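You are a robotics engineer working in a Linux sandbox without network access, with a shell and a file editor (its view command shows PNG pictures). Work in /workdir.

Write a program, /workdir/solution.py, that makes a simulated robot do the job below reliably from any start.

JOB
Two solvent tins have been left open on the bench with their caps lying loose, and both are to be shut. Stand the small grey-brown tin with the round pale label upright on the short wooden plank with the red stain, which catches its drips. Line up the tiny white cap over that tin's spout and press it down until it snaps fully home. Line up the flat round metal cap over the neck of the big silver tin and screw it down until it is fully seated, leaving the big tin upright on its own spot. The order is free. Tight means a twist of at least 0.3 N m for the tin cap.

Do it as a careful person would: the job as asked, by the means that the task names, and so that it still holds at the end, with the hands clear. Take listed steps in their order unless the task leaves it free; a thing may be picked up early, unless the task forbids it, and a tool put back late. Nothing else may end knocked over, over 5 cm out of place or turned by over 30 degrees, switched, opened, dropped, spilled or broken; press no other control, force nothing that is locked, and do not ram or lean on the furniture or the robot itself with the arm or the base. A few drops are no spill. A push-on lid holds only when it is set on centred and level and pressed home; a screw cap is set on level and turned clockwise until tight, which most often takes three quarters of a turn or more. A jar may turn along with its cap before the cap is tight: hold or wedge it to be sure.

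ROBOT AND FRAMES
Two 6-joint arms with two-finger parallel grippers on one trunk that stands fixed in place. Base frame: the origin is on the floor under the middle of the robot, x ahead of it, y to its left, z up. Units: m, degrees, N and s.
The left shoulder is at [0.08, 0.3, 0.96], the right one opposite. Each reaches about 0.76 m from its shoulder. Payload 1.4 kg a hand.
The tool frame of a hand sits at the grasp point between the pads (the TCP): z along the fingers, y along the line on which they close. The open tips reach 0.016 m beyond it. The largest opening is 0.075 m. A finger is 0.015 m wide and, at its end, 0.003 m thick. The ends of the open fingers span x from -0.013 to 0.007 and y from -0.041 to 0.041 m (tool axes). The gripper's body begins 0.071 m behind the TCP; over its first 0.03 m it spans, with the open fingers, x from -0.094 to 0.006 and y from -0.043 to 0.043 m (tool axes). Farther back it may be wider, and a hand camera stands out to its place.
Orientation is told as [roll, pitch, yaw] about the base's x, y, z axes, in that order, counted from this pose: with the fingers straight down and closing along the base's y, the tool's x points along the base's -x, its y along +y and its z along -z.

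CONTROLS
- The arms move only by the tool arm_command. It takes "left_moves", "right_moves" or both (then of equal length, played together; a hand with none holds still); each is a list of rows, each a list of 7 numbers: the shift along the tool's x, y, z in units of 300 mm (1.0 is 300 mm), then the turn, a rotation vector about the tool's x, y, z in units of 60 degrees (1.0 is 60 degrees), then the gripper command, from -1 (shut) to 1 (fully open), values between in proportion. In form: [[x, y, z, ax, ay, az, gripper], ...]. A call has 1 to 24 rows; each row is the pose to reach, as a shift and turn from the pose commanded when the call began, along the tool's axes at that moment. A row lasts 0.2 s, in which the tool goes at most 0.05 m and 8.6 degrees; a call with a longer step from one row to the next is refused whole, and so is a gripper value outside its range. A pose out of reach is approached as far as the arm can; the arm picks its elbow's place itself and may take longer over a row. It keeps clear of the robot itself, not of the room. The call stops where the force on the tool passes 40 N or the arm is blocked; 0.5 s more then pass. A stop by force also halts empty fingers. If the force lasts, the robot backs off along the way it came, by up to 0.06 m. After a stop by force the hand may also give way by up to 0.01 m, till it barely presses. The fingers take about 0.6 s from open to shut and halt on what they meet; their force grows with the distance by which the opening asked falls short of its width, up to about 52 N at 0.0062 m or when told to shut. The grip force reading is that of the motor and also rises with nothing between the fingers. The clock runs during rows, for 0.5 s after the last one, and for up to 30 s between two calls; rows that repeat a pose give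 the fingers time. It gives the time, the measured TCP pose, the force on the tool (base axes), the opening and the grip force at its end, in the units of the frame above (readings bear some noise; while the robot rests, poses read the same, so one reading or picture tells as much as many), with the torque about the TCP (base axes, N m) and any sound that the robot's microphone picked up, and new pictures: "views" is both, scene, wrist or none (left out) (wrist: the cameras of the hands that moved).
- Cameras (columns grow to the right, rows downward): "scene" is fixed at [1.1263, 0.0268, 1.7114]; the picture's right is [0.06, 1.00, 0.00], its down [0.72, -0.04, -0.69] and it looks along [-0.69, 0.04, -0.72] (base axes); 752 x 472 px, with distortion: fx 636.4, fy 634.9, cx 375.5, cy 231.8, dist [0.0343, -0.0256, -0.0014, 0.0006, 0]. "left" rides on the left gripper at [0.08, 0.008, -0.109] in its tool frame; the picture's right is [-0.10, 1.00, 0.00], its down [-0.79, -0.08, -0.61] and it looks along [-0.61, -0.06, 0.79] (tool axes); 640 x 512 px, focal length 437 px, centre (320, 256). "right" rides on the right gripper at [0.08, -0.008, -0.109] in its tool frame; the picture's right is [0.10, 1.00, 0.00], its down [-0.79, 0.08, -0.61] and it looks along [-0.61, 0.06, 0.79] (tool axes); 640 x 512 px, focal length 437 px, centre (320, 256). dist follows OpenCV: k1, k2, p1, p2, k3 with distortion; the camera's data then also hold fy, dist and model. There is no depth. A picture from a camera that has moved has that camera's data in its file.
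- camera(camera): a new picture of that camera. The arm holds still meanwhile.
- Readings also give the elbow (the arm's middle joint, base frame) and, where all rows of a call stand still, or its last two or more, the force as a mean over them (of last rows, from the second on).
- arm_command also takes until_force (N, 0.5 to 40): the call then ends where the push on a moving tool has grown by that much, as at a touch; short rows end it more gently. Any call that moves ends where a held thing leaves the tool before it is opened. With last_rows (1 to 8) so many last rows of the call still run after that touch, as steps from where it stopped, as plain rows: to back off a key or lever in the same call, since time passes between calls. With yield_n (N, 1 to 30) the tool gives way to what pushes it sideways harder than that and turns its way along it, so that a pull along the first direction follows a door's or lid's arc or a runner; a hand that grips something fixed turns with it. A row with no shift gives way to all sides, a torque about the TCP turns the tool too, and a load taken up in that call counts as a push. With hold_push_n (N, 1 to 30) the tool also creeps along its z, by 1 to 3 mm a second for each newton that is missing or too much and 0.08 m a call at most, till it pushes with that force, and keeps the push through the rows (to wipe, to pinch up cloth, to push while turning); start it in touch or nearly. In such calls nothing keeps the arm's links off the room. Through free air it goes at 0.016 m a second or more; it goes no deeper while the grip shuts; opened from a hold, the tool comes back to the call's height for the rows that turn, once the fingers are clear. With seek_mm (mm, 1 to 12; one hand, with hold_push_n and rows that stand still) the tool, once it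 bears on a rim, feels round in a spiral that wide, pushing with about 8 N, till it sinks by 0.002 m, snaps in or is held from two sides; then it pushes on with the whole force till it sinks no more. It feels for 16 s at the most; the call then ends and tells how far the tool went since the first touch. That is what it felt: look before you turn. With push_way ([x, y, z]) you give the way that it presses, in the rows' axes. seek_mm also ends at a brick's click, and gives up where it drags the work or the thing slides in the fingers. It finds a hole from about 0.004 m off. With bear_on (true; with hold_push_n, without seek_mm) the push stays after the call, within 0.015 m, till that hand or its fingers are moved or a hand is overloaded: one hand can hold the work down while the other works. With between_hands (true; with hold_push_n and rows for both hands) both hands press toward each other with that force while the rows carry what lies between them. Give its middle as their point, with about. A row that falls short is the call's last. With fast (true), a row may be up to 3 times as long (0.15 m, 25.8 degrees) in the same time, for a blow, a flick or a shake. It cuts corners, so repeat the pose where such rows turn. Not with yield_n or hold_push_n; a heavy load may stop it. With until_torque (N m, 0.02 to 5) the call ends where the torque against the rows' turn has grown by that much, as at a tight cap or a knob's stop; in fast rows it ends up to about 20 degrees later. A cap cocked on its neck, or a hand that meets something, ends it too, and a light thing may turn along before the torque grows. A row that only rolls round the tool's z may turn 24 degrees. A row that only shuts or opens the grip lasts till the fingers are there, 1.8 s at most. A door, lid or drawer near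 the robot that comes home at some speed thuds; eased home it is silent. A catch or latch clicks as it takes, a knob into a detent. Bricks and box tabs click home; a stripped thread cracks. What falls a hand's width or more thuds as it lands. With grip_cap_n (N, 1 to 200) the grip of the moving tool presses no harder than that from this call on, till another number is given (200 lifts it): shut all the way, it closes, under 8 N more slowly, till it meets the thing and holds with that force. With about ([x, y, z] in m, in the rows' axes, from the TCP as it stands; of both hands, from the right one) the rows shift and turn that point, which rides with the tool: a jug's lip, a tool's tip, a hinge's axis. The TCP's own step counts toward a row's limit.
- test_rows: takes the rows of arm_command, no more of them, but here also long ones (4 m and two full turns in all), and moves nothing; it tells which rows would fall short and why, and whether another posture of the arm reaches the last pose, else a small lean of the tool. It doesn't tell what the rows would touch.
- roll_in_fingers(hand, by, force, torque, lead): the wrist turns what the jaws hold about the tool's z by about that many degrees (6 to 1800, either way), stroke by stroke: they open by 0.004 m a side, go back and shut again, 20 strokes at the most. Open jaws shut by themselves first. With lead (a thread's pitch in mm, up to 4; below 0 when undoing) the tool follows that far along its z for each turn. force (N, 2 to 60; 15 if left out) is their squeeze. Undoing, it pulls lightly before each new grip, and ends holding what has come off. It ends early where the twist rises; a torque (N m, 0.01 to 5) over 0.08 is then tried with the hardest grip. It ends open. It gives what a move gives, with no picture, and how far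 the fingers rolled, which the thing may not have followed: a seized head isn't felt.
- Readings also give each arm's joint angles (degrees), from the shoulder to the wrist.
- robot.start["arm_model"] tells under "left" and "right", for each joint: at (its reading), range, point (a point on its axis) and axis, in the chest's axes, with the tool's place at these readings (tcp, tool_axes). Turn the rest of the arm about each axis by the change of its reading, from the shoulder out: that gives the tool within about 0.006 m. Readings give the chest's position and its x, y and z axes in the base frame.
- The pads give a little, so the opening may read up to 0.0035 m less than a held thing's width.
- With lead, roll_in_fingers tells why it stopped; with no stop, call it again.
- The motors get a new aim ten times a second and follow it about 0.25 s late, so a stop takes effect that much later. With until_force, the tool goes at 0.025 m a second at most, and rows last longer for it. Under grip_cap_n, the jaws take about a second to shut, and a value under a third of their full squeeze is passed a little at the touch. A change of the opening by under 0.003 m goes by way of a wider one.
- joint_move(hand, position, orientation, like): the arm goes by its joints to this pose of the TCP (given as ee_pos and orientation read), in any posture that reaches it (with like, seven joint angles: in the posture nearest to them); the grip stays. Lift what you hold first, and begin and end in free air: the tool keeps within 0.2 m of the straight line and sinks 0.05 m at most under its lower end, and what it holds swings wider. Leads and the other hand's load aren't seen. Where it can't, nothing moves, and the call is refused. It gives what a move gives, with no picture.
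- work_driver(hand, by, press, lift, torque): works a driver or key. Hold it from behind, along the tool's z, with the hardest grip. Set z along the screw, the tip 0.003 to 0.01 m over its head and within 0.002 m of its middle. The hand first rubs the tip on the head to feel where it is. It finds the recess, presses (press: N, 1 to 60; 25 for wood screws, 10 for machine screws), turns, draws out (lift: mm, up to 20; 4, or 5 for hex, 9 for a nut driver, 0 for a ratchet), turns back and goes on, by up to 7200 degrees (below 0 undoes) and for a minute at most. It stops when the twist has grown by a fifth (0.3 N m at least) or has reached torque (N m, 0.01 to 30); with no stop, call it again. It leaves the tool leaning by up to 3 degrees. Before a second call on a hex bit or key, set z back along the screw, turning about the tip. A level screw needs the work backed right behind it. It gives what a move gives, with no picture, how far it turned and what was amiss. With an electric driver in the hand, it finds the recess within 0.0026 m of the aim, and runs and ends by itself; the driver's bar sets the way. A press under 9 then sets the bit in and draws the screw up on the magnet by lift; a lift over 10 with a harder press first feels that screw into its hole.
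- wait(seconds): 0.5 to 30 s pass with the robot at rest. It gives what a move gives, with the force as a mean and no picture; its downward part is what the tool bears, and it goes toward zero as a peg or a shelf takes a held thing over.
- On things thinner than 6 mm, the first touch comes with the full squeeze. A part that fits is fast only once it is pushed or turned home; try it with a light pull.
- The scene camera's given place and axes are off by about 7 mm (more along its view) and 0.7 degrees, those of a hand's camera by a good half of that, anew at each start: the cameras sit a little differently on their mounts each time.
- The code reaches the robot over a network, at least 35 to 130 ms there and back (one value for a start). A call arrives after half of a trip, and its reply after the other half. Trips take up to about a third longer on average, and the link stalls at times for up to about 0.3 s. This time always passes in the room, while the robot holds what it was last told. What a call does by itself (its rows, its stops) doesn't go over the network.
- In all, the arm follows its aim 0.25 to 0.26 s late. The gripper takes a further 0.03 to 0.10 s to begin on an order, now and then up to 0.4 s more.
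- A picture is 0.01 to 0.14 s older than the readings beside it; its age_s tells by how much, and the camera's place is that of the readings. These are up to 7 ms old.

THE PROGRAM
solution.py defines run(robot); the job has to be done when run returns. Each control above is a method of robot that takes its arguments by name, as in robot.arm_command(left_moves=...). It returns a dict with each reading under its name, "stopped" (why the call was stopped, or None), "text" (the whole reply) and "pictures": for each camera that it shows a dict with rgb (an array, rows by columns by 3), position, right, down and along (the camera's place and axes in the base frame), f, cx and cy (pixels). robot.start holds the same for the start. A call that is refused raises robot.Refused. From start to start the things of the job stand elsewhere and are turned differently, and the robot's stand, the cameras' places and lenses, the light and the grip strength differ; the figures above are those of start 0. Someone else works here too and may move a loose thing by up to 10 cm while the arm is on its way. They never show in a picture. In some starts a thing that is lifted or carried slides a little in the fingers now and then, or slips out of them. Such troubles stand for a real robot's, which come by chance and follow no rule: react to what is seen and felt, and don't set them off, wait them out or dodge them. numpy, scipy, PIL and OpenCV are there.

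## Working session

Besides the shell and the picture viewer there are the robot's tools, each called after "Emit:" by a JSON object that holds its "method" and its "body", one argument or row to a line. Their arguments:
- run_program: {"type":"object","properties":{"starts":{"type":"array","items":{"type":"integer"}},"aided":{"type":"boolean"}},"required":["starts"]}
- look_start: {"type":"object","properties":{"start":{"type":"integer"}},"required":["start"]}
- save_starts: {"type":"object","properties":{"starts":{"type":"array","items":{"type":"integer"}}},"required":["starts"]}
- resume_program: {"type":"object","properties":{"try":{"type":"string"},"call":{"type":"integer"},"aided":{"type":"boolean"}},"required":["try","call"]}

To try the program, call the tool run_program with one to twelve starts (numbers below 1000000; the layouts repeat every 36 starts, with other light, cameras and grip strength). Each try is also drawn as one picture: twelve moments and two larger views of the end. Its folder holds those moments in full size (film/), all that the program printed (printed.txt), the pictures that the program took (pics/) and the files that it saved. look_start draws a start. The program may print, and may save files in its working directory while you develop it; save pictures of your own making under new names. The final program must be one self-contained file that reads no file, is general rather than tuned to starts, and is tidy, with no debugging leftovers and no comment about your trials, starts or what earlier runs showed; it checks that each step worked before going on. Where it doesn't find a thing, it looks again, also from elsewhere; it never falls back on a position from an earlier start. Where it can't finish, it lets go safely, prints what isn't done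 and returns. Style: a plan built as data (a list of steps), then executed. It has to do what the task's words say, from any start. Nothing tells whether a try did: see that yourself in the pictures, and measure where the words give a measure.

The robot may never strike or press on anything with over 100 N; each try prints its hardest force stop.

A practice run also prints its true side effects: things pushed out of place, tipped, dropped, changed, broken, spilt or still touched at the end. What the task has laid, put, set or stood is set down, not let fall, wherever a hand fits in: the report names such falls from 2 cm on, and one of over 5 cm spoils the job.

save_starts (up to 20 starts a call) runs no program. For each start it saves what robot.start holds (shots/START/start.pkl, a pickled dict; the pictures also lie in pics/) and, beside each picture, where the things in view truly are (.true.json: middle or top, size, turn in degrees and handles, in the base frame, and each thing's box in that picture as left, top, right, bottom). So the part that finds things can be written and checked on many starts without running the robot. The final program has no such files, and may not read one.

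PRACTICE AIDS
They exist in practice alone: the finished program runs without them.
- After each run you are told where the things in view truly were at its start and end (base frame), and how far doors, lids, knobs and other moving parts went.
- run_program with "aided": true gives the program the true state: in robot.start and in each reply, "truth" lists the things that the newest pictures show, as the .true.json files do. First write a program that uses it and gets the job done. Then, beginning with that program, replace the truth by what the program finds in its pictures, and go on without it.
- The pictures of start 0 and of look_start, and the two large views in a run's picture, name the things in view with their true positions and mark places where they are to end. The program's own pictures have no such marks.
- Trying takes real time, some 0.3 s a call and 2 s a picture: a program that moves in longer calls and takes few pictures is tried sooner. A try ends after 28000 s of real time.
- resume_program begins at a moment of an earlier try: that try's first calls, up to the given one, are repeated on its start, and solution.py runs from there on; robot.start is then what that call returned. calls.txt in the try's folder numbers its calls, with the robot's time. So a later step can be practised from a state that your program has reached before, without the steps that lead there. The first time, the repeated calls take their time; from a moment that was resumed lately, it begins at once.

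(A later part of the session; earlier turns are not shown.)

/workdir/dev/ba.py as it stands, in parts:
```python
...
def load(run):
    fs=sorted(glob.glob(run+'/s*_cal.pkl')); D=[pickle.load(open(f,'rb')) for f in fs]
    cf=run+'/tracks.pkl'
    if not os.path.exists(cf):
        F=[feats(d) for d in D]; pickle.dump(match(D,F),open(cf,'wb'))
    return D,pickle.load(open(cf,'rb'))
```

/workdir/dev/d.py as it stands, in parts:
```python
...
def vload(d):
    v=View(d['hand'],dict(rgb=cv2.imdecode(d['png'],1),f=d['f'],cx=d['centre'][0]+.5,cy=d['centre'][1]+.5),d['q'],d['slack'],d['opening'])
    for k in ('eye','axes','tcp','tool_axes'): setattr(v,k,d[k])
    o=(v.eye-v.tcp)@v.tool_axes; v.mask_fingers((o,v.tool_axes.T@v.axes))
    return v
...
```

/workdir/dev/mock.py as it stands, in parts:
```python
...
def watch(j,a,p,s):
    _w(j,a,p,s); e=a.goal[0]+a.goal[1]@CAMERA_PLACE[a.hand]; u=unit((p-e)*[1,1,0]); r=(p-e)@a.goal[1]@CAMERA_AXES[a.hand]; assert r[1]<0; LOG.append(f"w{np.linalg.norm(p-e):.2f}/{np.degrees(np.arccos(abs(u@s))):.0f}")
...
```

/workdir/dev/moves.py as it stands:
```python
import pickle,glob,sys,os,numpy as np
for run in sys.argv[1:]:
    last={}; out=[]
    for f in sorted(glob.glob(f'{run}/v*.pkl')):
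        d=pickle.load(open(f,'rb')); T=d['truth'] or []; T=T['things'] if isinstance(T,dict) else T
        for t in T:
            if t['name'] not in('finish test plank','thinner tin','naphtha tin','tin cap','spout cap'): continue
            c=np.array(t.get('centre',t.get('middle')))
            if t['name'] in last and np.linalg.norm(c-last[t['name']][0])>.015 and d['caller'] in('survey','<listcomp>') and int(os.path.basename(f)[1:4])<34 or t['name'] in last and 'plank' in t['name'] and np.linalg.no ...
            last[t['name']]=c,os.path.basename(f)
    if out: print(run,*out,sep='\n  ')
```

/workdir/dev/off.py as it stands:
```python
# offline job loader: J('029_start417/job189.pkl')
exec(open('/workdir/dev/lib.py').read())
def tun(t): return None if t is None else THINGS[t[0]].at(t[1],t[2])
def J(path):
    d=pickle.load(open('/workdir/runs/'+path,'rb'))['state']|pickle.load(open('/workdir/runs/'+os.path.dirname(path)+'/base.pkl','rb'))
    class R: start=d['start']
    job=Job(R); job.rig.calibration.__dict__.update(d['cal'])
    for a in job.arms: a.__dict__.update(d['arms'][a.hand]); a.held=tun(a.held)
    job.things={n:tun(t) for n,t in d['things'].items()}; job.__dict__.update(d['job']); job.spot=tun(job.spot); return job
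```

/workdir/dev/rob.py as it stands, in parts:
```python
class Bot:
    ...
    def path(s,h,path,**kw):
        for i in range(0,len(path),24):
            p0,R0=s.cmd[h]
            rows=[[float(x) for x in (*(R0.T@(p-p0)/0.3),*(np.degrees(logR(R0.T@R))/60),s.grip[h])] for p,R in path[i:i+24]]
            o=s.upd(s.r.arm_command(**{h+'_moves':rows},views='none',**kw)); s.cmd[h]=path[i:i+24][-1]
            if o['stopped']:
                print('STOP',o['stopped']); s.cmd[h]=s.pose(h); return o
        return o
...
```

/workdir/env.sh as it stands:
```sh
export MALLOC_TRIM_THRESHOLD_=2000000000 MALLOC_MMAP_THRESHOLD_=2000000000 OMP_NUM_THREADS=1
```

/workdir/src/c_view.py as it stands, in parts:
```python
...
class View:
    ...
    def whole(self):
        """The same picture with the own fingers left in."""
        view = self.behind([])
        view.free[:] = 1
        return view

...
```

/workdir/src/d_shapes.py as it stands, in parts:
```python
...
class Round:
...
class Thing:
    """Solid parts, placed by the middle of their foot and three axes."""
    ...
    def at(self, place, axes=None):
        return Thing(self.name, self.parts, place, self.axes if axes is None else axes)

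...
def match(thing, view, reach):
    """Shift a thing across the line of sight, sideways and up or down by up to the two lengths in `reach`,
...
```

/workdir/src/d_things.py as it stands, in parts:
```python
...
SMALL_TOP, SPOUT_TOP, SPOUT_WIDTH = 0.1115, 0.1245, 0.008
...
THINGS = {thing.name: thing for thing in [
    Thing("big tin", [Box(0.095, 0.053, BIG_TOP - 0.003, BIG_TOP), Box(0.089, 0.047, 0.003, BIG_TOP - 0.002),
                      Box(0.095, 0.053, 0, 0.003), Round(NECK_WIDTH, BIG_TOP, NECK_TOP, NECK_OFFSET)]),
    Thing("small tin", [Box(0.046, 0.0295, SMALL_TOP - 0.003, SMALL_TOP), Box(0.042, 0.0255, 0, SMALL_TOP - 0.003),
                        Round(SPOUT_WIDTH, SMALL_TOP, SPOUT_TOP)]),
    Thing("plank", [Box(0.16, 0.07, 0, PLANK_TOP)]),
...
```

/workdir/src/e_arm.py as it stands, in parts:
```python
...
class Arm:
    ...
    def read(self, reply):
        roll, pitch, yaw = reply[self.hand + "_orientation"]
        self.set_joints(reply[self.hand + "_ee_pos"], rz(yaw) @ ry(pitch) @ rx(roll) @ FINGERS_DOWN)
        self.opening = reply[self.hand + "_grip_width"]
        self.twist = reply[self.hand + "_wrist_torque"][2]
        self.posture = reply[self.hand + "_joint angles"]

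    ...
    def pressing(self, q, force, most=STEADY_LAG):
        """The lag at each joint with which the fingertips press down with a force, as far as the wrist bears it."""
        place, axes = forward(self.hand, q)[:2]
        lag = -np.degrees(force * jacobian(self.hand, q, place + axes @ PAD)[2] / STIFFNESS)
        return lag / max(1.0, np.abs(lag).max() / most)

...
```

Emit:
{"method": "run_program", "body": {
  "starts": [468,477,499,503,517,1083,2216,5530,40541,77558,123466,654321],
  "aided": true
}}

```text
start 468: the program ran to its end; ended at 653 s after 367 calls; force stops 0; side effects: none; picture: runs/032_start468/film.png
truly, at the start (base frame, m): naphtha tin middle [0.62, 0.08, 0.962], turned -90.0 degrees; finish test plank middle [0.666, 0.246, 0.91], turned -102.0 degrees; thinner tin middle [0.64, -0.12, 0.993], turned -90.0 degrees; spout cap middle [0.57, 0.15, 0.908], turned -90.0 degrees; tin cap middle [0.58, -0.02, 0.906], turned -90.0 degrees
truly, at the end (base frame, m): naphtha tin middle [0.666, 0.246, 0.982], turned -94.0 degrees; finish test plank middle [0.666, 0.246, 0.91], turned -102.0 degrees; thinner tin middle [0.643, -0.121, 0.993], turned -90.0 degrees; spout cap middle [0.666, 0.246, 1.04], turned -101.0 degrees; tin cap middle [0.643, -0.146, 1.083], turned -33.0 degrees
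truly, parts that move: cleaner start button slides from 0 (shut) to 3 (open) mm: -0 at the start, -0 to -0 on the way, -0 at the end; heat dial turns from 0 (shut) to 240 (open) degrees: 0 at the start, 0 to 0 on the way, 0 at the end

start 477: the program ran to its end; ended at 634 s after 343 calls; force stops 0; side effects: none; picture: runs/032_start477/film.png
truly, at the start (base frame, m): naphtha tin middle [0.67, 0.08, 0.962], turned -90.0 degrees; finish test plank middle [0.747, 0.302, 0.91], turned -121.0 degrees; thinner tin middle [0.69, -0.12, 0.993], turned -90.0 degrees; spout cap middle [0.62, 0.15, 0.908], turned -90.0 degrees; tin cap middle [0.63, -0.02, 0.906], turned -90.0 degrees
truly, at the end (base frame, m): naphtha tin middle [0.745, 0.302, 0.982], turned -88.0 degrees; finish test plank middle [0.747, 0.302, 0.91], turned -121.0 degrees; thinner tin middle [0.693, -0.118, 0.993], turned -89.0 degrees; tin cap middle [0.693, -0.143, 1.083], turned -8.0 degrees; spout cap middle [0.745, 0.302, 1.04], turned -93.0 degrees
truly, parts that move: cleaner start button slides from 0 (shut) to 3 (open) mm: -0 at the start, -0 to -0 on the way, -0 at the end; heat dial turns from 0 (shut) to 240 (open) degrees: 0 at the start, 0 to 0 on the way, 0 at the end

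start 499: the program ran to its end; ended at 799 s after 470 calls; force stops 0; side effects: none; picture: runs/032_start499/film.png
truly, at the start (base frame, m): naphtha tin middle [0.67, -0.02, 0.962], turned -90.0 degrees; finish test plank middle [0.598, 0.214, 0.91], turned -107.0 degrees; thinner tin middle [0.69, -0.22, 0.993], turned -90.0 degrees; tin cap middle [0.63, -0.12, 0.906], turned -90.0 degrees; spout cap middle [0.62, 0.05, 0.908], turned -90.0 degrees
truly, at the end (base frame, m): naphtha tin middle [0.6, 0.216, 0.982], turned -98.0 degrees; finish test plank middle [0.598, 0.214, 0.91], turned -107.0 degrees; thinner tin middle [0.69, -0.22, 0.993], turned -88.0 degrees; spout cap middle [0.6, 0.216, 1.04], turned -107.0 degrees; tin cap middle [0.69, -0.245, 1.083], turned 1.0 degrees
truly, parts that move: meter dial turns from 0 (shut) to 100 (open) degrees: 0 at the start, 0 to 0 on the way, 0 at the end; heat dial turns from 0 (shut) to 240 (open) degrees: 0 at the start, 0 to 0 on the way, 0 at the end

start 503: the program ran to its end; ended at 696 s after 397 calls; force stops 0; side effects: none; picture: runs/032_start503/film.png
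truly, at the start (base frame, m): naphtha tin middle [0.57, -0.02, 0.962], turned -90.0 degrees; finish test plank middle [0.508, 0.262, 0.91], turned -45.0 degrees; thinner tin middle [0.59, -0.22, 0.993], turned -90.0 degrees; tin cap middle [0.53, -0.12, 0.906], turned -90.0 degrees; spout cap middle [0.52, 0.05, 0.908], turned -90.0 degrees; grimy bridge cover middle [0.775, 0.3, 0.908], turned -78.0 degrees; spare pickup middle [0.78, 0.2, 0.908], turned -82.0 degrees; nine volt battery middle [0.76, 0.135, 0.924], turned -90.0 degrees; parts dish middle [0.8, 0.45, 0.921], turned -90.0 degrees
truly, at the end (base frame, m): naphtha tin middle [0.517, 0.263, 0.982], turned -95.0 degrees; finish test plank middle [0.508, 0.262, 0.91], turned -45.0 degrees; thinner tin middle [0.591, -0.222, 0.993], turned -90.0 degrees; spout cap middle [0.517, 0.263, 1.04], turned -76.0 degrees; tin cap middle [0.591, -0.247, 1.083], turned -21.0 degrees
truly, parts that move: cleaner start button slides from 0 (shut) to 3 (open) mm: -0 at the start, -0 to -0 on the way, -0 at the end; heat dial turns from 0 (shut) to 240 (open) degrees: 0 at the start, 0 to 0 on the way, 0 at the end; meter dial turns from 0 (shut) to 100 (open) degrees: 0 at the start, 0 to 0 on the way, 0 at the end

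start 517: the program ran to its end; ended at 469 s after 282 calls; force stops 0; side effects: none; picture: runs/032_start517/film.png
truly, at the start (base frame, m): naphtha tin middle [0.57, 0.08, 0.962], turned -90.0 degrees; finish test plank middle [0.548, 0.291, 0.91], turned -157.0 degrees; thinner tin middle [0.59, -0.12, 0.993], turned -90.0 degrees; spout cap middle [0.52, 0.15, 0.908], turned -90.0 degrees; tin cap middle [0.53, -0.02, 0.906], turned -90.0 degrees; nine volt battery middle [0.76, 0.235, 0.924], turned -90.0 degrees; spare pickup middle [0.78, 0.3, 0.908], turned -82.0 degrees; grimy bridge cover middle [0.775, 0.4, 0.908], turned -78.0 degrees
truly, at the end (base frame, m): naphtha tin middle [0.552, 0.291, 0.982], turned -91.0 degrees; finish test plank middle [0.548, 0.291, 0.91], turned -157.0 degrees; thinner tin middle [0.59, -0.121, 0.993], turned -84.0 degrees; spout cap middle [0.552, 0.291, 1.04], turned -96.0 degrees; tin cap middle [0.592, -0.146, 1.083], turned 11.0 degrees
truly, parts that move: cleaner start button slides from 0 (shut) to 3 (open) mm: -0 at the start, -0 to -0 on the way, -0 at the end; heat dial turns from 0 (shut) to 240 (open) degrees: 0 at the start, 0 to 0 on the way, 0 at the end; meter dial turns from 0 (shut) to 100 (open) degrees: 0 at the start, 0 to 0 on the way, 0 at the end

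start 1083: the program ran to its end; ended at 664 s after 390 calls; force stops 0; side effects: none; picture: runs/032_start1083/film.png
truly, at the start (base frame, m): naphtha tin middle [0.62, -0.02, 0.962], turned -90.0 degrees; finish test plank middle [0.614, 0.222, 0.91], turned 56.0 degrees; thinner tin middle [0.64, -0.22, 0.993], turned -90.0 degrees; tin cap middle [0.58, -0.12, 0.906], turned -90.0 degrees; spout cap middle [0.57, 0.05, 0.908], turned -90.0 degrees
truly, at the end (base frame, m): naphtha tin middle [0.617, 0.222, 0.982], turned -98.0 degrees; finish test plank middle [0.614, 0.222, 0.91], turned 56.0 degrees; thinner tin middle [0.638, -0.219, 0.993], turned -89.0 degrees; spout cap middle [0.617, 0.222, 1.04], turned -96.0 degrees; tin cap middle [0.639, -0.244, 1.083], turned 4.0 degrees
truly, parts that move: meter dial turns from 0 (shut) to 100 (open) degrees: 0 at the start, 0 to 0 on the way, 0 at the end; heat dial turns from 0 (shut) to 240 (open) degrees: 0 at the start, 0 to 0 on the way, 0 at the end

start 2216: the program ran to its end; ended at 480 s after 280 calls; force stops 0; side effects: none; picture: runs/032_start2216/film.png
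truly, at the start (base frame, m): naphtha tin middle [0.57, 0.08, 0.962], turned -90.0 degrees; finish test plank middle [0.557, 0.281, 0.91], turned 176.0 degrees; thinner tin middle [0.59, -0.12, 0.993], turned -90.0 degrees; spout cap middle [0.52, 0.15, 0.908], turned -90.0 degrees; tin cap middle [0.53, -0.02, 0.906], turned -90.0 degrees; spare pickup middle [0.78, 0.3, 0.908], turned -82.0 degrees; grimy bridge cover middle [0.775, 0.4, 0.908], turned -78.0 degrees
truly, at the end (base frame, m): naphtha tin middle [0.561, 0.281, 0.982], turned -92.0 degrees; finish test plank middle [0.557, 0.281, 0.91], turned 176.0 degrees; thinner tin middle [0.588, -0.122, 0.993], turned -85.0 degrees; spout cap middle [0.561, 0.281, 1.04], turned -101.0 degrees; tin cap middle [0.59, -0.147, 1.083], turned 5.0 degrees
truly, parts that move: meter dial turns from 0 (shut) to 100 (open) degrees: 0 at the start, 0 to 0 on the way, 0 at the end; cleaner start button slides from 0 (shut) to 3 (open) mm: -0 at the start, -0 to -0 on the way, -0 at the end; heat dial turns from 0 (shut) to 240 (open) degrees: 0 at the start, 0 to 0 on the way, 0 at the end

start 5530: the program ran to its end; ended at 604 s after 338 calls; force stops 0; side effects: none; picture: runs/032_start5530/film.png
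truly, at the start (base frame, m): naphtha tin middle [0.62, -0.02, 0.962], turned -90.0 degrees; finish test plank middle [0.641, 0.304, 0.91], turned 90.0 degrees; thinner tin middle [0.64, -0.22, 0.993], turned -90.0 degrees; tin cap middle [0.58, -0.12, 0.906], turned -90.0 degrees; spout cap middle [0.57, 0.05, 0.908], turned -90.0 degrees; grimy bridge cover middle [0.825, 0.3, 0.908], turned -78.0 degrees; solder spool middle [0.82, -0.23, 0.917], turned -150.0 degrees; spare pickup middle [0.83, 0.2, 0.908], turned -82.0 degrees; nine volt battery middle [0.81, 0.135, 0.924], turned -90.0 degrees
truly, at the end (base frame, m): naphtha tin middle [0.647, 0.305, 0.982], turned -89.0 degrees; finish test plank middle [0.641, 0.304, 0.91], turned 91.0 degrees; thinner tin middle [0.642, -0.221, 0.993], turned -90.0 degrees; spout cap middle [0.647, 0.305, 1.04], turned -87.0 degrees; tin cap middle [0.642, -0.246, 1.083], turned 14.0 degrees
truly, parts that move: cleaner start button slides from 0 (shut) to 3 (open) mm: -0 at the start, -0 to -0 on the way, -0 at the end; heat dial turns from 0 (shut) to 240 (open) degrees: 0 at the start, 0 to 0 on the way, 0 at the end; meter dial turns from 0 (shut) to 100 (open) degrees: 0 at the start, 0 to 0 on the way, 0 at the end

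start 40541: the program ran to its end; ended at 489 s after 286 calls; force stops 0; side effects: none; picture: runs/032_start40541/film.png
truly, at the start (base frame, m): naphtha tin middle [0.57, 0.08, 0.962], turned -90.0 degrees; finish test plank middle [0.534, 0.273, 0.91], turned 154.0 degrees; thinner tin middle [0.59, -0.12, 0.993], turned -90.0 degrees; spout cap middle [0.52, 0.15, 0.908], turned -90.0 degrees; tin cap middle [0.53, -0.02, 0.906], turned -90.0 degrees; iron cord middle [0.805, -0.329, 0.906]; solder spool middle [0.77, -0.13, 0.917], turned -150.0 degrees; red probe lead middle [0.803, 0.145, 0.903]
truly, at the end (base frame, m): naphtha tin middle [0.559, 0.227, 0.982], turned -97.0 degrees; finish test plank middle [0.555, 0.227, 0.91], turned 153.0 degrees; thinner tin middle [0.59, -0.12, 0.993], turned -82.0 degrees; spout cap middle [0.559, 0.227, 1.04], turned -104.0 degrees; tin cap middle [0.593, -0.145, 1.083], turned 21.0 degrees
truly, parts that move: meter dial turns from 0 (shut) to 100 (open) degrees: 0 at the start, 0 to 0 on the way, 0 at the end; cleaner start button slides from 0 (shut) to 3 (open) mm: -0 at the start, -0 to -0 on the way, -0 at the end; heat dial turns from 0 (shut) to 240 (open) degrees: 0 at the start, 0 to 0 on the way, 0 at the end

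start 77558: the program ran to its end; ended at 495 s after 295 calls; force stops 0; side effects: none; picture: runs/032_start77558/film.png
truly, at the start (base frame, m): naphtha tin middle [0.57, 0.08, 0.962], turned -90.0 degrees; finish test plank middle [0.518, 0.249, 0.91], turned -16.0 degrees; thinner tin middle [0.59, -0.12, 0.993], turned -90.0 degrees; spout cap middle [0.52, 0.15, 0.908], turned -90.0 degrees; tin cap middle [0.53, -0.02, 0.906], turned -90.0 degrees; iron cord middle [0.805, -0.329, 0.906]; solder spool middle [0.77, -0.13, 0.917], turned -150.0 degrees
truly, at the end (base frame, m): naphtha tin middle [0.525, 0.249, 0.982], turned -97.0 degrees; finish test plank middle [0.518, 0.249, 0.91], turned -16.0 degrees; thinner tin middle [0.59, -0.125, 0.993], turned -84.0 degrees; spout cap middle [0.525, 0.249, 1.04], turned -108.0 degrees; tin cap middle [0.593, -0.15, 1.083], turned 17.0 degrees
truly, parts that move: heat dial turns from 0 (shut) to 240 (open) degrees: 0 at the start, 0 to 0 on the way, 0 at the end; meter dial turns from 0 (shut) to 100 (open) degrees: 0 at the start, 0 to 0 on the way, 0 at the end

start 123466: the program ran to its end; ended at 726 s after 438 calls; force stops 0; side effects: none; picture: runs/032_start123466/film.png
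truly, at the start (base frame, m): naphtha tin middle [0.62, -0.02, 0.962], turned -90.0 degrees; finish test plank middle [0.641, 0.304, 0.91], turned 90.0 degrees; thinner tin middle [0.64, -0.22, 0.993], turned -90.0 degrees; tin cap middle [0.58, -0.12, 0.906], turned -90.0 degrees; spout cap middle [0.57, 0.05, 0.908], turned -90.0 degrees; solder spool middle [0.82, -0.23, 0.917], turned -150.0 degrees; spare pickup middle [0.83, 0.2, 0.908], turned -82.0 degrees; nine volt battery middle [0.81, 0.135, 0.924], turned -90.0 degrees
truly, at the end (base frame, m): naphtha tin middle [0.643, 0.304, 0.982], turned -90.0 degrees; finish test plank middle [0.641, 0.304, 0.91], turned 90.0 degrees; thinner tin middle [0.643, -0.222, 0.993], turned -89.0 degrees; spout cap middle [0.643, 0.304, 1.04], turned -90.0 degrees; tin cap middle [0.643, -0.247, 1.083], turned 15.0 degrees
truly, parts that move: cleaner start button slides from 0 (shut) to 3 (open) mm: -0 at the start, -0 to -0 on the way, -0 at the end; ultrasonic cleaner lid turns from 0 (shut) to 98 (open) degrees: -0 at the start, -0 to -0 on the way, -0 at the end; heat dial turns from 0 (shut) to 240 (open) degrees: 0 at the start, 0 to 0 on the way, 0 at the end

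start 654321: the program ran to its end; ended at 576 s after 343 calls; force stops 0; side effects: none; picture: runs/032_start654321/film.png
truly, at the start (base frame, m): naphtha tin middle [0.57, -0.02, 0.962], turned -90.0 degrees; finish test plank middle [0.584, 0.213, 0.91], turned -19.0 degrees; thinner tin middle [0.59, -0.22, 0.993], turned -90.0 degrees; tin cap middle [0.53, -0.12, 0.906], turned -90.0 degrees; spout cap middle [0.52, 0.05, 0.908], turned -90.0 degrees; grimy bridge cover middle [0.775, 0.3, 0.908], turned -78.0 degrees; solder spool middle [0.77, -0.23, 0.917], turned -150.0 degrees; spare pickup middle [0.78, 0.2, 0.908], turned -82.0 degrees; nine volt battery middle [0.76, 0.135, 0.924], turned -90.0 degrees; wiring block middle [0.78, -0.135, 0.916], turned -90.0 degrees; iron cord middle [0.805, -0.429, 0.906]; parts dish middle [0.8, 0.45, 0.921], turned -90.0 degrees
truly, at the end (base frame, m): naphtha tin middle [0.589, 0.212, 0.982], turned -99.0 degrees; finish test plank middle [0.584, 0.213, 0.91], turned -19.0 degrees; thinner tin middle [0.588, -0.221, 0.993], turned -90.0 degrees; tin cap middle [0.588, -0.246, 1.083], turned -17.0 degrees; spout cap middle [0.589, 0.212, 1.04], turned -78.0 degrees
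truly, parts that move: cleaner start button slides from 0 (shut) to 3 (open) mm: -0 at the start, -0 to -0 on the way, -0 at the end; heat dial turns from 0 (shut) to 240 (open) degrees: 0 at the start, 0 to 0 on the way, 0 at the end; meter dial turns from 0 (shut) to 100 (open) degrees: 0 at the start, 0 to 0 on the way, 0 at the end
```

```bash
cd /workdir; . env.sh; python3 dev/summ.py 032; python3 dev/moves.py runs/032_*; for r in runs/032_*; do echo $r $(grep -o "grasp metal cap [0-9.]* F [0-9.]*" $r/log.txt | tail -1); done
```

```text
1083 press:3o/1pl/snap13 stand:0.7,4. bring bring set:4o/1pl screw:5x T.27 .3 .38 .45 .48 .58 .56 max-free [0.14] leave
123466 press:18o/5pl/snap9 stand:1.6,3. bring bring set:2o/1pl screw:5x T.37 .38 .36 .42 .47 .56 .63 max-free [0.12] leave
2216 press:4o/1pl/snap9 stand:3.,3.6 set:4o/1pl screw:4x T.04 .25 .4 .45 .5 .59 .61 max-free [0.14]
40541 press:4o/1pl/snap17 stand:3.2,4.1 set:3o/1pl screw:5x T.09 .32 .36 .49 .45 .57 .61 max-free [0.16]
468 press:6o/1pl/snap13 stand:-0.2,3.7 bring set:5o/1pl screw:5x T.09 .09 .08 .25 .51 .62 .59 max-free [0.13] leave
477 press:3o/1pl/snap13 stand:0.5,3.9 bring set:2o/1pl screw:5x T.29 .32 .45 .48 .47 .58 .59 max-free [0.15] leave
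499 press:18o/5pl/snap9 stand:1.7,3.1 bring bring bring set:3o/1pl screw:5x T.15 .19 .38 .45 .51 .59 .61 max-free [0.15] leave
503 press:4o/1pl/snap13 stand:7.8,12.7 stand:5.5,7. bring set:2o/1pl screw:5x T.11 .11 .21 .49 .47 .51 .63 max-free [0.14] leave
517 press:4o/1pl/snap13 stand:3.8,3.2 set:4o/1pl screw:4x T.1 .11 .11 .23 .45 .48 .63 max-free [0.12]
5530 press:2o/1pl/snap13 stand:4.1,3.9 bring set:2o/1pl screw:5x T.31 .36 .38 .47 .52 .54 .59 max-free [0.13] leave
654321 press:3o/1pl/snap13 stand:2.9,4. bring set:3o/1pl screw:5x T.04 .26 .3 .35 .49 .48 .59 max-free [0.12] leave
77558 press:2o/1pl/snap13 stand:8.2,8.8 set:9o/3pl screw:5x T.09 .11 .09 .25 .47 .56 .63 max-free [0.16]
runs/032_start40541
  finish test plank v031_right.pkl->v035_left.pkl [0.534 0.273 0.91 ]->[0.555 0.227 0.91 ] tcp [[0.48, 0.16, 0.96], [0.29, -0.32, 1.1]]
runs/032_start1083 grasp metal cap 0.0297 F 50.6
runs/032_start123466 grasp metal cap 0.0299 F 53.5
runs/032_start2216 grasp metal cap 0.0298 F 50.7
runs/032_start40541 grasp metal cap 0.0298 F 54.8
runs/032_start468 grasp metal cap 0.0294 F 51.8
runs/032_start477 grasp metal cap 0.0298 F 54.2
runs/032_start499 grasp metal cap 0.0295 F 57.1
runs/032_start503 grasp metal cap 0.0296 F 59.0
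runs/032_start517 grasp metal cap 0.0294 F 57.1
runs/032_start5530 grasp metal cap 0.0297 F 53.9
runs/032_start654321 grasp metal cap 0.0298 F 60.0
runs/032_start77558 grasp metal cap 0.0295 F 56.5
```

```bash
cd /workdir; . env.sh; cat > dev/t45.py <<'EOF'
exec(open('/workdir/dev/lib.py').read())
import re
def T(d,n):
    t=d['truth'] or []; t=t['things'] if isinstance(t,dict) else t
    return next((np.array(x.get('centre',x.get('middle'))) for x in t if x['name']==n),None)
for run in sorted(glob.glob('/workdir/runs/0[23][92]_*')):
    if not os.path.exists(run+'/log.txt'): continue
    L=open(run+'/log.txt').read()
    for m in re.finditer(r'move_in (\w+) small tin .* pitch (\d+) .*\n(?:.*\n){2,4}?.*watch.*\n.* match . (\d+) plank.*\n(?:.*\n)*?.*F 0.0 yaw \S+ dp (\[.*?\]) dR (\[.*?\])',L):
        f=glob.glob(f'{run}/v{int(m[3]):03d}_*')[0]; d=pickle.load(open(f,'rb')); t=T(d,'naphtha tin'); p=T(d,'finish test plank')
        v=vload(d); (pl,ax),op,held=d['arms'][m[1]]; h=THINGS['small tin'].at(pl+ax@held[1],ax@held[2])
        s=match(h,v.whole(),(.006,.016)); top=match(Thing('t',[h.parts[0],Round(.013,SMALL_TOP,SMALL_TOP+.016)],h.place,h.axes),v.whole(),(.006,.016))
        nxt=sorted(g for g in glob.glob(f'{run}/v*') if g>f)[:12]; e=[T(pickle.load(open(g,'rb')),'naphtha tin') for g in nxt]; e=[x for x in e if x is not None][-1]
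        mp=d['things']['plank'][1]
        print(run.split('start')[-1],'p',m[2],'hover true-plank',None if t is None else ((t-p-[0,0,.072])*1000).round(),'model',((h.place-mp-[0,0,.02])*1000).round(),'match',((s.place-h.place)*1000).round(),f'{s.support:.2f}','top',((top.place-h.place)*1000).round(),f'{top.support:.2f}','end',((e-p)*1000).round()[:2],'dp',m[4],'dR',m[5])
EOF
python3 dev/t45.py
```

```text
26 p 45 hover true-plank [-6. -1.  5.] model [-10.  -1.   6.] match [ 0. -0.  1.] 0.25 top [ 4. -2.  7.] 0.04 end [6. 0.] dp [3.7 0.9 3.5] dR [ 0.  -0.9  0.1]
333 p 60 hover true-plank [-9.  3.  6.] model [-8.  2.  7.] match [-6.  1. -1.] 0.29 top [-4.  1. -8.] 0.16 end [0. 1.] dp [2.2 0.2 5. ] dR [-0.1 -0.8 -0. ]
341 p 55 hover true-plank [-4.  0.  7.] model [-6.  1.  9.] match [ 1. -0.  3.] 0.20 top [ 5. -1.  3.] 0.15 end [ 3. -2.] dp [ 0.1 -1.3  5.3] dR [-0.1 -0.2 -0.4]
356 p 50 hover true-plank [-1. -1.  1.] model [-4. -1. 15.] match [  4.  -1. -13.] 0.22 top [-3. -1. 16.] 0.05 end [ 3. -1.] dp [ 4.9  0.1 16.4] dR [ 0.1 -2.8  0.2]
367 p 45 hover true-plank [-6.  2.  7.] model [-9.  0.  8.] match [-2.  0.  2.] 0.24 top [ 3. -2. 15.] 0.03 end [1. 1.] dp [-0.4 -0.1  4.6] dR [ 0.  -0.5  0. ]
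372 p 55 hover true-plank [-6.  0. 10.] model [-7.  1. 10.] match [ -1.   1. -11.] 0.23 top [ -5.   3. -16.] 0.10 end [1. 0.] dp [0.8 0.3 3.1] dR [-0.  -0.2 -0.1]
388 p 50 hover true-plank [-5.  2.  9.] model [-7.  2. 10.] match [ 1. -0. -1.] 0.20 top [-1. -1.  9.] 0.11 end [5. 0.] dp [ 3.2 -0.4  3.7] dR [-0.1 -0.9  0.1]
395 p 50 hover true-plank [-6.  2.  8.] model [-8.  1.  9.] match [ 1. -0.  2.] 0.32 top [-1. -0.  3.] 0.24 end [3. 0.] dp [ 1.2 -0.3  4.1] dR [-0.2 -0.5  0. ]
403 p 45 hover true-plank [-3.  1.  3.] model [-7. -0. 10.] match [-1. -0. -1.] 0.20 top [ 7.  1. -9.] 0.04 end [7. 2.] dp [0.9 0.2 9.6] dR [ 0.3 -1.2  0.1]
417 p 50 hover true-plank [-3.  1.  1.] model [-8.  2.  8.] match [ 4. -1. 10.] 0.23 top [ 4. -2.  9.] 0.18 end [ 1. -2.] dp [ 4.7 -2.2  8.4] dR [-0.6 -1.6 -0.1]
424 p 55 hover true-plank [-5.  1.  7.] model [-7.  1.  8.] match [ 1.  0. -9.] 0.27 top [  1.   2. -16.] 0.17 end [2. 0.] dp [1.  0.3 3.9] dR [-0.  -0.5 -0. ]
438 p 55 hover true-plank [-4.  2.  8.] model [-7.  2.  8.] match [ 4. -0.  0.] 0.28 top [ 3.  1. -5.] 0.22 end [3. 2.] dp [1.5 1.4 4.1] dR [ 0.3 -0.5 -0.2]
445 p 45 hover true-plank [-3.  1.  7.] model [-7.  0. 10.] match [ 2. -0.  1.] 0.26 top [ 1.  0. -3.] 0.21 end [11.  1.] dp [5.3 0.6 5.6] dR [-0.1 -1.4  0.2]
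1083 p 60 hover true-plank [-7.  2.  5.] model [-10.   1.   6.] match [  0.  -0. -14.] 0.29 top [ -0.   1. -11.] 0.13 end [3. 0.] dp [ 0.7 -0.8  4. ] dR [-0.2 -0.5  0.3]
123466 p 55 hover true-plank [-5.  0.  5.] model [-7.  0.  6.] match [1. 0. 1.] 0.31 top [ 1.  0. -3.] 0.32 end [2. 0.] dp [ 1.6 -0.5  3. ] dR [-0.1 -0.6 -0.1]
2216 p 45 hover true-plank [-4.  0.  9.] model [-7.  0. 10.] match [  1.   1. -11.] 0.25 top [ -1.   3. -16.] 0.12 end [4. 0.] dp [ 3.  -0.3  3.6] dR [-0.1 -0.5 -0.1]
40541 p 45 hover true-plank [-6.  2.  8.] model [-7.  2.  9.] match [ 1. -0. -2.] 0.26 top [ 2. -1.  2.] 0.17 end [4. 0.] dp [ 3.2 -0.3  4.1] dR [ 0.1 -0.6 -0.1]
468 p 50 hover true-plank [-8.  4.  5.] model [-9.  3.  6.] match [ -0.   0. -10.] 0.30 top [-1.  1. -5.] 0.23 end [0. 0.] dp [-0.2 -0.9  3.7] dR [ 0.1  0.  -0.1]
477 p 60 hover true-plank [-8.  1.  7.] model [-5.  1.  9.] match [-3.  0. -9.] 0.29 top [ 4. -1. -2.] 0.17 end [-2.  0.] dp [0.5 0.8 3.9] dR [-0.1 -0.3  0.1]
499 p 65 hover true-plank [-7.  3.  5.] model [-8.  1.  5.] match [ -0.   1. -13.] 0.31 top [ -1.   3. -16.] 0.22 end [2. 2.] dp [1.7 0.1 3.1] dR [-0.1 -0.6 -0. ]
503 p 50 hover true-plank [4. 0. 2.] model [-5.  0. 11.] match [ 5. -1.  7.] 0.14 top [ 2. -2. 10.] 0.13 end [29. -4.] dp [ 7.8 -0.6 12.7] dR [-0.4 -2.8  0. ]
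503 p 45 hover true-plank [-4.  1. 10.] model [-6.  0. 14.] match [-1.  0. -6.] 0.23 top [ 3. -2. 11.] 0.15 end [9. 1.] dp [5.5 0.1 7. ] dR [-0.  -1.4  0.1]
517 p 45 hover true-plank [-5.  1. 10.] model [-7.  1. 11.] match [ 1.  0. -1.] 0.21 top [ 6. -3. 15.] 0.10 end [4. 0.] dp [ 3.8 -0.5  3.2] dR [ 0.1 -0.6  0. ]
5530 p 55 hover true-plank [-4.  1.  5.] model [-7.  0.  7.] match [ 1.  0. -1.] 0.33 top [ 1.  1. -4.] 0.29 end [6. 1.] dp [4.1 0.4 3.9] dR [ 0.1 -1.1 -0.1]
654321 p 50 hover true-plank [-5.  2.  6.] model [-8.  1.  8.] match [ 1. -0. -0.] 0.35 top [-0.  0. -3.] 0.28 end [ 5. -1.] dp [ 2.9 -0.8  4. ] dR [-0.  -0.7  0.1]
77558 p 45 hover true-plank [-4.  1.  3.] model [-7.  2. 11.] match [ 1.  0. -3.] 0.19 top [ 4. -3. 14.] 0.11 end [7. 0.] dp [ 8.2 -1.   8.8] dR [-0.  -2.3  0.1]
```

```bash
cd /workdir; grep "OFFSET\|F 0.0\|STEP\|move_in\|watch" runs/032_start499/log.txt | sed -n 1,32p | cut -c1-170; echo; grep "OFFSET\|F 0.0\|STEP\|move_in\|watch" runs/032_start123466/log.txt | sed -n 1,32p | cut -c1-170
```

```text
1[2]     ~ l F 0.0 yaw 0 dp [-0.   1.  -2.3] dR [0.2 0.4 0.1] T -0.03 w 0.0749 f [0.5, 0.3, -2.7]
3[5]     ~ r F 0.0 yaw 0 dp [-3.   2.3 -1.7] dR [ 0.2  0.6 -0.2] T 0.03 w 0.075 f [-4.8, -1.1, -4.7]
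32[36] STEP press the white cap home on the small tin
32[36] move_in right white cap [611.  45. 914.] yaw 32 pitch 64 margin 47
44[91]   watch left [ 636.   52. 1046.] yaw 32 pitch 73
47[91]   OFFSET [-1.7  0.1 13.5] dp [-1.  -0.5 -1.5] roll -0.0 spout cap:[[0.669, -0.021, 1.047], -97.0, 0, [1.039, 1.055]]
51[96]   OFFSET [ 2.2 -0.3 -0.1] dp [ 0.2 -1.1 -4.1] roll -0.1 spout cap:[[0.672, -0.02, 1.033], -97.0, 0, [1.025, 1.041]]
55[100]   OFFSET [ 0.  -1.5  3.5] dp [-0.1 -2.2 -2.9] roll 0.1 spout cap:[[0.671, -0.022, 1.037], -98.0, 1, [1.029, 1.045]]
59[104]   OFFSET [-0.5 -0.5  2.4] dp [-0.1 -2.6 -3.7] roll 1.1 spout cap:[[0.67, -0.021, 1.035], -98.0, 2, [1.027, 1.044]]
60[107]     ~ r F 0.0 yaw 24 dp [ 3.  -2.  10.2] dR [ 0.6 -1.5 -0.3] T 0.06 w 0.0121 f [7.1, 3.5, 3.9]
63[109]   OFFSET [-0.6 -1.9  7.9] dp [-0.2 -3.   0.3] roll 1.1 spout cap:[[0.67, -0.022, 1.041], -98.0, 1, [1.033, 1.049]]
67[113]   OFFSET [-0.9 -0.4  2.6] dp [-0.6 -3.8 -0.7] roll 2.3 spout cap:[[0.67, -0.021, 1.035], -99.0, 2, [1.027, 1.044]]
71[117]   OFFSET [ 2.1 -0.5  3.2] dp [ 1.3 -3.8 -0.7] roll 2.5 spout cap:[[0.672, -0.02, 1.036], -99.0, 3, [1.028, 1.044]]
75[121]   OFFSET [-0.5  2.8  4.5] dp [-0.  -0.5  0.9] roll -0.0 spout cap:[[0.669, -0.018, 1.037], -99.0, 0, [1.029, 1.045]]
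79[125]   OFFSET [-1.4  2.   2.8] dp [-0.7  0.3  0.3] roll -1.8 spout cap:[[0.668, -0.018, 1.036], -98.0, 2, [1.027, 1.044]]
83[129]   OFFSET [ 0.9 -1.4  1.3] dp [ 0.2 -2.  -1.5] roll 0.0 spout cap:[[0.672, -0.021, 1.034], -98.0, 0, [1.026, 1.042]]
87[133]   OFFSET [-0.6 -0.1  3. ] dp [-0.9 -1.9 -1.3] roll 0.9 spout cap:[[0.67, -0.021, 1.036], -98.0, 1, [1.028, 1.044]]
88[137]     ~ r F 0.0 yaw 24 dp [ 2.1 -1.1 14. ] dR [ 0.8 -1.6  0.1] T 0.06 w 0.0121 f [11.4, 6.4, 4.1]
91[138]   OFFSET [-0.4 -0.2 -0.5] dp [-1.  -1.5 -5.2] roll 0.9 spout cap:[[0.67, -0.021, 1.033], -98.0, 1, [1.024, 1.041]]
95[143]   OFFSET [-0.5  0.1  6.2] dp [-1.1 -1.7 -0.3] roll 1.1 spout cap:[[0.669, -0.021, 1.039], -98.0, 1, [1.031, 1.047]]
96[146]     ~ r F 0.0 yaw 24 dp [ 3.4 -0.8 14.5] dR [ 1.  -2.2  0.4] T 0.02 w 0.0121 f [8.0, 4.6, 3.7]
99[148]   OFFSET [-0.9 -0.5  0.3] dp [-1.1 -2.  -4.1] roll 1.1 spout cap:[[0.67, -0.021, 1.033], -98.0, 2, [1.025, 1.041]]
103[152]   OFFSET [-0.5 -0.   5.2] dp [-1.7 -1.8 -0. ] roll 1.5 spout cap:[[0.67, -0.021, 1.038], -98.0, 2, [1.03, 1.046]]
104[156]     ~ r F 0.0 yaw 24 dp [ 3.5 -1.  14.4] dR [ 0.8 -1.9  0.3] T -0.01 w 0.0121 f [5.1, 2.5, 2.4]
107[158]   OFFSET [-0.6 -0.2 -1.6] dp [-1.1 -2.  -4.2] roll 1.5 spout cap:[[0.67, -0.021, 1.033], -99.0, 2, [1.025, 1.041]]
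111[162]   OFFSET [ 1.3 -0.7  5.3] dp [-0.3 -2.  -1. ] roll 1.7 spout cap:[[0.672, -0.02, 1.038], -99.0, 2, [1.03, 1.046]]
115[167]   OFFSET [ 0.7 -0.3  4.2] dp [ 0.1 -2.3 -0.4] roll 2.1 spout cap:[[0.671, -0.021, 1.037], -99.0, 2, [1.029, 1.045]]
116[170]     ~ r F 0.0 yaw 23 dp [ 1.9 -1.7  3.6] dR [ 0.5 -0.1  0. ] T 0.0 w 0.0121 f [11.0, 4.8, 3.8]
120[178]     ~ r F 0.0 yaw 23 dp [-1.5  1.2  1.7] dR [-0.1  0.1 -0.1] T 0.03 w 0.0122 f [1.1, -0.4, 2.5]
122[182]     ~ r F 0.0 yaw 23 dp [0.1 1.  1.3] dR [-0.1 -0.4  0.2] T 0.01 w 0.0401 f [5.9, 2.5, 1.8]
144[221] STEP stand the small tin on the plank
144[221] move_in left small tin [662. -16. 969.] yaw -3 pitch 65 margin 14

1[2]     ~ l F 0.0 yaw 0 dp [-1.1  1.1 -0.2] dR [-0.   0.5 -0.2] T 0.03 w 0.075 f [-3.9, -0.6, -4.1]
3[5]     ~ r F 0.0 yaw 0 dp [-3.   0.7 -0.7] dR [-0.   0.5 -0.1] T -0.01 w 0.0752 f [4.2, 0.0, 0.0]
32[35] STEP press the white cap home on the small tin
32[35] move_in right white cap [556.  51. 914.] yaw 25 pitch 55 margin 51
44[92]   watch left [ 538.   44. 1005.] yaw -124 pitch 58
47[92]   OFFSET [-0.8 -0.7 14.5] dp [-0.9 -1.  -0.5] roll -0.0 spout cap:[[0.62, -0.022, 1.047], -88.0, 0, [1.039, 1.055]]
51[96]   OFFSET [0.6 0.8 0.8] dp [-0.1 -0.9 -1.6] roll 0.6 spout cap:[[0.62, -0.02, 1.034], -88.0, 1, [1.025, 1.042]]
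55[100]   OFFSET [-0.2 -1.4  2.8] dp [-0.7 -1.3 -0.7] roll 0.1 spout cap:[[0.62, -0.021, 1.036], -88.0, 0, [1.028, 1.044]]
59[104]   OFFSET [-0.3  1.   3.4] dp [-1.  -0.8 -0.6] roll 1.0 spout cap:[[0.619, -0.02, 1.036], -89.0, 1, [1.028, 1.044]]
63[108]   OFFSET [-0.  -1.3  3.3] dp [-0.8 -1.4 -0.2] roll 0.4 spout cap:[[0.62, -0.021, 1.036], -88.0, 1, [1.028, 1.044]]
67[111]   OFFSET [-0.4  0.5  3.5] dp [-1.4 -1.1 -0.1] roll 1.2 spout cap:[[0.62, -0.021, 1.036], -89.0, 1, [1.028, 1.044]]
68[114]     ~ r F 0.0 yaw 26 dp [ 4.   0.2 14.3] dR [ 1.4 -1.8 -0.1] T -0.04 w 0.0123 f [5.8, 3.3, 5.1]
71[116]   OFFSET [-0.3 -1.7  0.8] dp [-0.8 -1.7 -2.8] roll 1.2 spout cap:[[0.621, -0.021, 1.035], -89.0, 1, [1.026, 1.043]]
75[120]   OFFSET [0.8 0.6 4.3] dp [-0.1 -1.4 -0. ] roll 2.3 spout cap:[[0.621, -0.02, 1.037], -90.0, 2, [1.029, 1.046]]
79[123]   OFFSET [-0.5  3.   3.1] dp [-0.6  0.5 -0.2] roll -0.0 spout cap:[[0.618, -0.017, 1.036], -89.0, 0, [1.028, 1.044]]
83[127]   OFFSET [-0.1  1.3  3.6] dp [-0.8  0.7 -0.3] roll -1.8 spout cap:[[0.619, -0.019, 1.036], -88.0, 2, [1.028, 1.045]]
87[131]   OFFSET [ 0.  -0.4  2.9] dp [-0.8 -0.  -0.5] roll 0.0 spout cap:[[0.62, -0.021, 1.035], -88.0, 0, [1.027, 1.043]]
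88[134]     ~ r F 0.0 yaw 27 dp [ 3.7  1.5 13.6] dR [ 1.1 -1.7  0.2] T -0.02 w 0.0123 f [6.7, 2.8, 3.4]
91[136]   OFFSET [ 0.9 -0.3  2.3] dp [-0.1 -0.  -2.3] roll 0.0 spout cap:[[0.621, -0.021, 1.035], -88.0, 0, [1.027, 1.043]]
95[140]   OFFSET [-0.8 -1.9  4.1] dp [-0.8 -1.2  0.7] roll 0.2 spout cap:[[0.62, -0.022, 1.038], -88.0, 0, [1.029, 1.046]]
99[143]   OFFSET [-0.3 -0.7  3.5] dp [-0.8 -1.2  0.7] roll 1.3 spout cap:[[0.62, -0.021, 1.037], -89.0, 1, [1.028, 1.045]]
100[146]     ~ r F 0.0 yaw 26 dp [ 3.7 -0.2 14.4] dR [ 1.2 -2.1  0.2] T -0.01 w 0.0123 f [11.4, 6.9, 5.6]
103[148]   OFFSET [-1.  -1.   2.6] dp [-1.7 -1.6 -0.9] roll 1.3 spout cap:[[0.62, -0.022, 1.036], -89.0, 1, [1.028, 1.044]]
107[152]   OFFSET [ 1.  -0.3  2.8] dp [-0.6 -1.5  0.2] roll 2.0 spout cap:[[0.621, -0.021, 1.036], -90.0, 2, [1.027, 1.044]]
108[155]     ~ r F 0.0 yaw 25 dp [ 3.3 -0.4 13.7] dR [ 1.4 -1.7 -0.2] T 0.03 w 0.0123 f [6.3, 3.1, 4.2]
111[156]   OFFSET [ 0.1 -0.7  1.1] dp [-1.  -1.9 -2.9] roll 2.0 spout cap:[[0.621, -0.021, 1.034], -90.0, 2, [1.026, 1.043]]
115[160]   OFFSET [-0.1  0.   3.4] dp [-1.2 -1.9 -0.5] roll 2.5 spout cap:[[0.62, -0.021, 1.036], -90.0, 2, [1.028, 1.045]]
116[164]     ~ r F 0.0 yaw 25 dp [ 1.1 -1.7  2.3] dR [ 0.3 -0.2  0.2] T 0.01 w 0.0123 f [7.9, 4.3, 2.4]
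120[171]     ~ r F 0.0 yaw 25 dp [-1.   0.9  0.4] dR [-0.1  0.2  0.1] T 0.08 w 0.0123 f [-8.8, -5.0, -3.0]
122[175]     ~ r F 0.0 yaw 25 dp [0.3 0.7 1. ] dR [ 0.  -0.3 -0.1] T 0.07 w 0.0402 f [9.4, 4.4, 2.6]
145[215] STEP stand the small tin on the plank
145[215] move_in left small tin [608. -12. 970.] yaw 0 pitch 55 margin 16
```

```bash
cd /workdir; for s in 1083 123466 499 5530; do grep -A14 "STEP bring" runs/032_start$s/log.txt | grep "SLIDE\|FOUND\|~\|move_in" | sed 's/; small.*//; s/ T .*//' | cut -c1-150; echo; done
. env.sh; cat > /tmp/t.py <<'EOF'
exec(open('/workdir/dev/off.py').read())
import re
for run in sorted(glob.glob('/workdir/runs/0[23][92]_*')):
    if not os.path.exists(run+'/log.txt'): continue
    L=open(run+'/log.txt').read(); r=os.path.basename(run)
    m=re.search(r'(\d+)\[\d+\] STEP stand(?:.*\n)*?.* match . (\d+) plank',L)
    job=J(f'{r}/job{m[1]}.pkl'); arm=job.arms[0]; d=pickle.load(open(glob.glob(f'{run}/v{int(m[2]):03d}_*')[0],'rb'))['state']['arms']['left']
    res=d['command']-d['q']-arm.lag[d['way'],range(6)]; g=arm.pressing(d['q'],-1.0)
    print(r,res[1:4].round(2),(res/g)[1:4].round(1),d['way'][1:4])
EOF
python3 /tmp/t.py
```

```text
132[243] SLIDE to [ 603. -218.  894.] -77
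132[243] move_in right neck [ 641. -244. 1087.] yaw 8 pitch 55 margin 20
143[265]     ~ r F -5.0 yaw 8 dp [ 0.5 -0.1  2.1] dR [ 0.  -0.2 -0. ]
144[268]     ~ r F -5.0 yaw 20 dp [ 8.  -1.3  5.1] dR [-0.1 -2.  -0.6]
145[270]     ~ r F -5.0 yaw 20 dp [ 6.4 -1.8  5.5] dR [-0.2 -1.7 -0.4]
146[270]     ~ r F 0.0 yaw 20 dp [ 0.8 -1.9  4.6] dR [-0.1 -0.6 -0.4]
148[273]     ~ r F 0.0 yaw 20 dp [-0.3 -1.5 -0.2] dR [ 0.1 -0.3 -0.3]
167[303] FOUND bench 0.8955 edge 0.493 big tin [ 630. -217.  894.] -81 s0.52
167[303] SLIDE to [ 600. -217.  894.] -69
167[303] move_in right neck [ 627. -243. 1087.] yaw 8 pitch 55 margin 28
177[324]     ~ r F -5.0 yaw 8 dp [ 0.2  0.8 -0.2] dR [0.1 0.1 0.1]
178[327]     ~ r F -5.0 yaw 20 dp [ 5.4 -2.5  0.9] dR [ 0.1 -1.1 -0.5]
179[328]     ~ r F -5.0 yaw 20 dp [ 6.1 -3.1  0.9] dR [ 0.1 -0.9 -0.3]
180[329]     ~ r F 0.0 yaw 20 dp [ 1.  -1.8  0.7] dR [ 0.  -0.2 -0.4]
182[332]     ~ r F 0.0 yaw 20 dp [ 1.8 -2.  -1. ] dR [-0.1 -0.2 -0.4]
201[362] FOUND bench 0.8955 edge 0.493 big tin [ 601. -219.  895.] -69 s0.53
201[362] move_in right metal cap [ 579. -117.  912.] yaw -11 pitch 58 margin 54

188[306] SLIDE to [ 605. -200.  894.] -77
188[306] move_in right neck [ 628. -242. 1087.] yaw 8 pitch 55 margin 28
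196[325]     ~ r F -5.0 yaw 8 dp [1.5 0.2 1.1] dR [-0.1 -0.4  0.2]
197[328]     ~ r F -5.0 yaw 20 dp [ 6.4 -4.3  3.2] dR [-0.4 -1.5 -0.5]
198[329]     ~ r F -5.0 yaw 20 dp [ 7.7 -5.7  4.2] dR [-0.6 -1.6 -0.8]
199[330]     ~ r F 0.0 yaw 20 dp [-0.4 -1.9  2.2] dR [-0.3 -0.4 -0.5]
201[333]     ~ r F 0.0 yaw 20 dp [ 0.8  0.3 -0.9] dR [ 0.   0.1 -0.1]
220[363] FOUND bench 0.8956 edge 0.483 big tin [ 613. -204.  894.] -81 s0.51
220[363] SLIDE to [ 598. -204.  894.] -81
220[363] move_in right neck [ 611. -230. 1088.] yaw 10 pitch 50 margin 21
228[380]     ~ r F -5.0 yaw 10 dp [ 2.7  0.5 -0.1] dR [-0.   0.   0.1]
229[382]     ~ r F -5.0 yaw 10 dp [ 6.5 -0.2  0.1] dR [-0.1 -0.9 -0.3]
230[384]     ~ r F -5.0 yaw 10 dp [ 6.2 -0.6  0.2] dR [-0.1 -1.2 -0.3]
231[384]     ~ r F 0.0 yaw 10 dp [-2.  -0.8 -0.7] dR [-0.1  0.8 -0.2]
233[388]     ~ r F 0.0 yaw 10 dp [ 0.8  0.8 -1.2] dR [ 0.1  0.  -0.2]
252[416] FOUND bench 0.8956 edge 0.483 big tin [ 591. -206.  894.] -82 s0.52
252[416] move_in right metal cap [ 565. -114.  910.] yaw -10 pitch 67 margin 49

188[309] move_in right metal cap [ 623. -121.  915.] yaw 8 pitch 39 margin 24
203[345]     ~ r F 0.0 yaw -6 dp [ 0.9 -0.6  1.4] dR [-0.1 -0.   0.1]
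205[348]     ~ r F 0.0 yaw -6 dp [-0.3  0.4  0.6] dR [ 0.   0.2 -0.1]
224[379] FOUND bench 0.8962 edge 0.538 big tin [ 689. -221.  895.] -90 s0.52
224[379] SLIDE to [ 614. -191.  895.] -78
224[379] move_in right neck [ 681. -247. 1086.] yaw 7 pitch 65 margin 26
232[401]     ~ r F -5.0 yaw 7 dp [-1.1 -0.2  0.5] dR [-0.1  0.1 -0.2]
233[406]     ~ r F -5.0 yaw 19 dp [ 5.7 -4.5  4. ] dR [-0.4 -1.4 -0.8]
234[408]     ~ r F -5.0 yaw 19 dp [ 5.  -4.6  4.1] dR [-0.7 -1.3 -0.8]
235[409]     ~ r F 0.0 yaw 19 dp [-1.8 -4.1  2.3] dR [-0.1 -0.1 -0.9]
237[412]     ~ r F 0.0 yaw 19 dp [3.  0.4 4.5] dR [ 0.1 -0.7 -0.1]
256[442] FOUND bench 0.8962 edge 0.538 big tin [ 625. -192.  896.] -82 s0.52
256[442] SLIDE to [ 610. -177.  896.] -82
256[442] move_in right neck [ 622. -218. 1088.] yaw 11 pitch 55 margin 28
264[460]     ~ r F -5.0 yaw 11 dp [ 0.4  0.  -1.3] dR [-0.1  0.3 -0.2]
265[462]     ~ r F -5.0 yaw 11 dp [ 4.9 -4.2  1.3] dR [-1.  -0.8 -0.6]
266[463]     ~ r F -5.0 yaw 11 dp [ 5.6 -5.3  1.3] dR [-1.1 -0.7 -0.6]
267[464]     ~ r F 0.0 yaw 11 dp [-0.  -2.2 -0.8] dR [-0.2 -0.  -0.8]
269[467]     ~ r F 0.0 yaw 11 dp [ 2.4 -1.   0.7] dR [ 0.1  0.  -0.3]
288[497] FOUND bench 0.8962 edge 0.538 big tin [ 609. -180.  896.] -83 s0.53
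288[497] move_in right metal cap [ 578. -351.  914.] yaw -6 pitch 52 margin 69

122[245] SLIDE to [ 604. -200.  897.] -78
122[245] move_in right neck [ 627. -241. 1090.] yaw 8 pitch 55 margin 27
131[264]     ~ r F -5.0 yaw 8 dp [-0.6 -0.8  0.7] dR [-0.  -0.1 -0.1]
132[268]     ~ r F -5.0 yaw 20 dp [ 6.9 -4.9  2.7] dR [-0.6 -1.5 -0.8]
133[269]     ~ r F -5.0 yaw 20 dp [ 7.  -4.7  3.7] dR [-0.8 -1.5 -0.5]
134[270]     ~ r F 0.0 yaw 20 dp [ 1.4 -3.3  1.3] dR [-0.1 -0.2 -0.9]
136[273]     ~ r F 0.0 yaw 20 dp [ 0.8 -1.4  0.4] dR [-0.1 -0.2 -0. ]
155[304] FOUND bench 0.8978 edge 0.483 big tin [ 607. -203.  897.] -82 s0.50
155[304] move_in right metal cap [ 566. -114.  914.] yaw -10 pitch 58 margin 54
Traceback (most recent call last):
  File "/tmp/t.py", line 7, in <module>
    job=J(f'{r}/job{m[1]}.pkl'); arm=job.arms[0]; d=pickle.load(open(glob.glob(f'{run}/v{int(m[2]):03d}_*')[0],'rb'))['state']['arms']['left']
  File "<string>", line 5, in J
KeyError: 'state'
```

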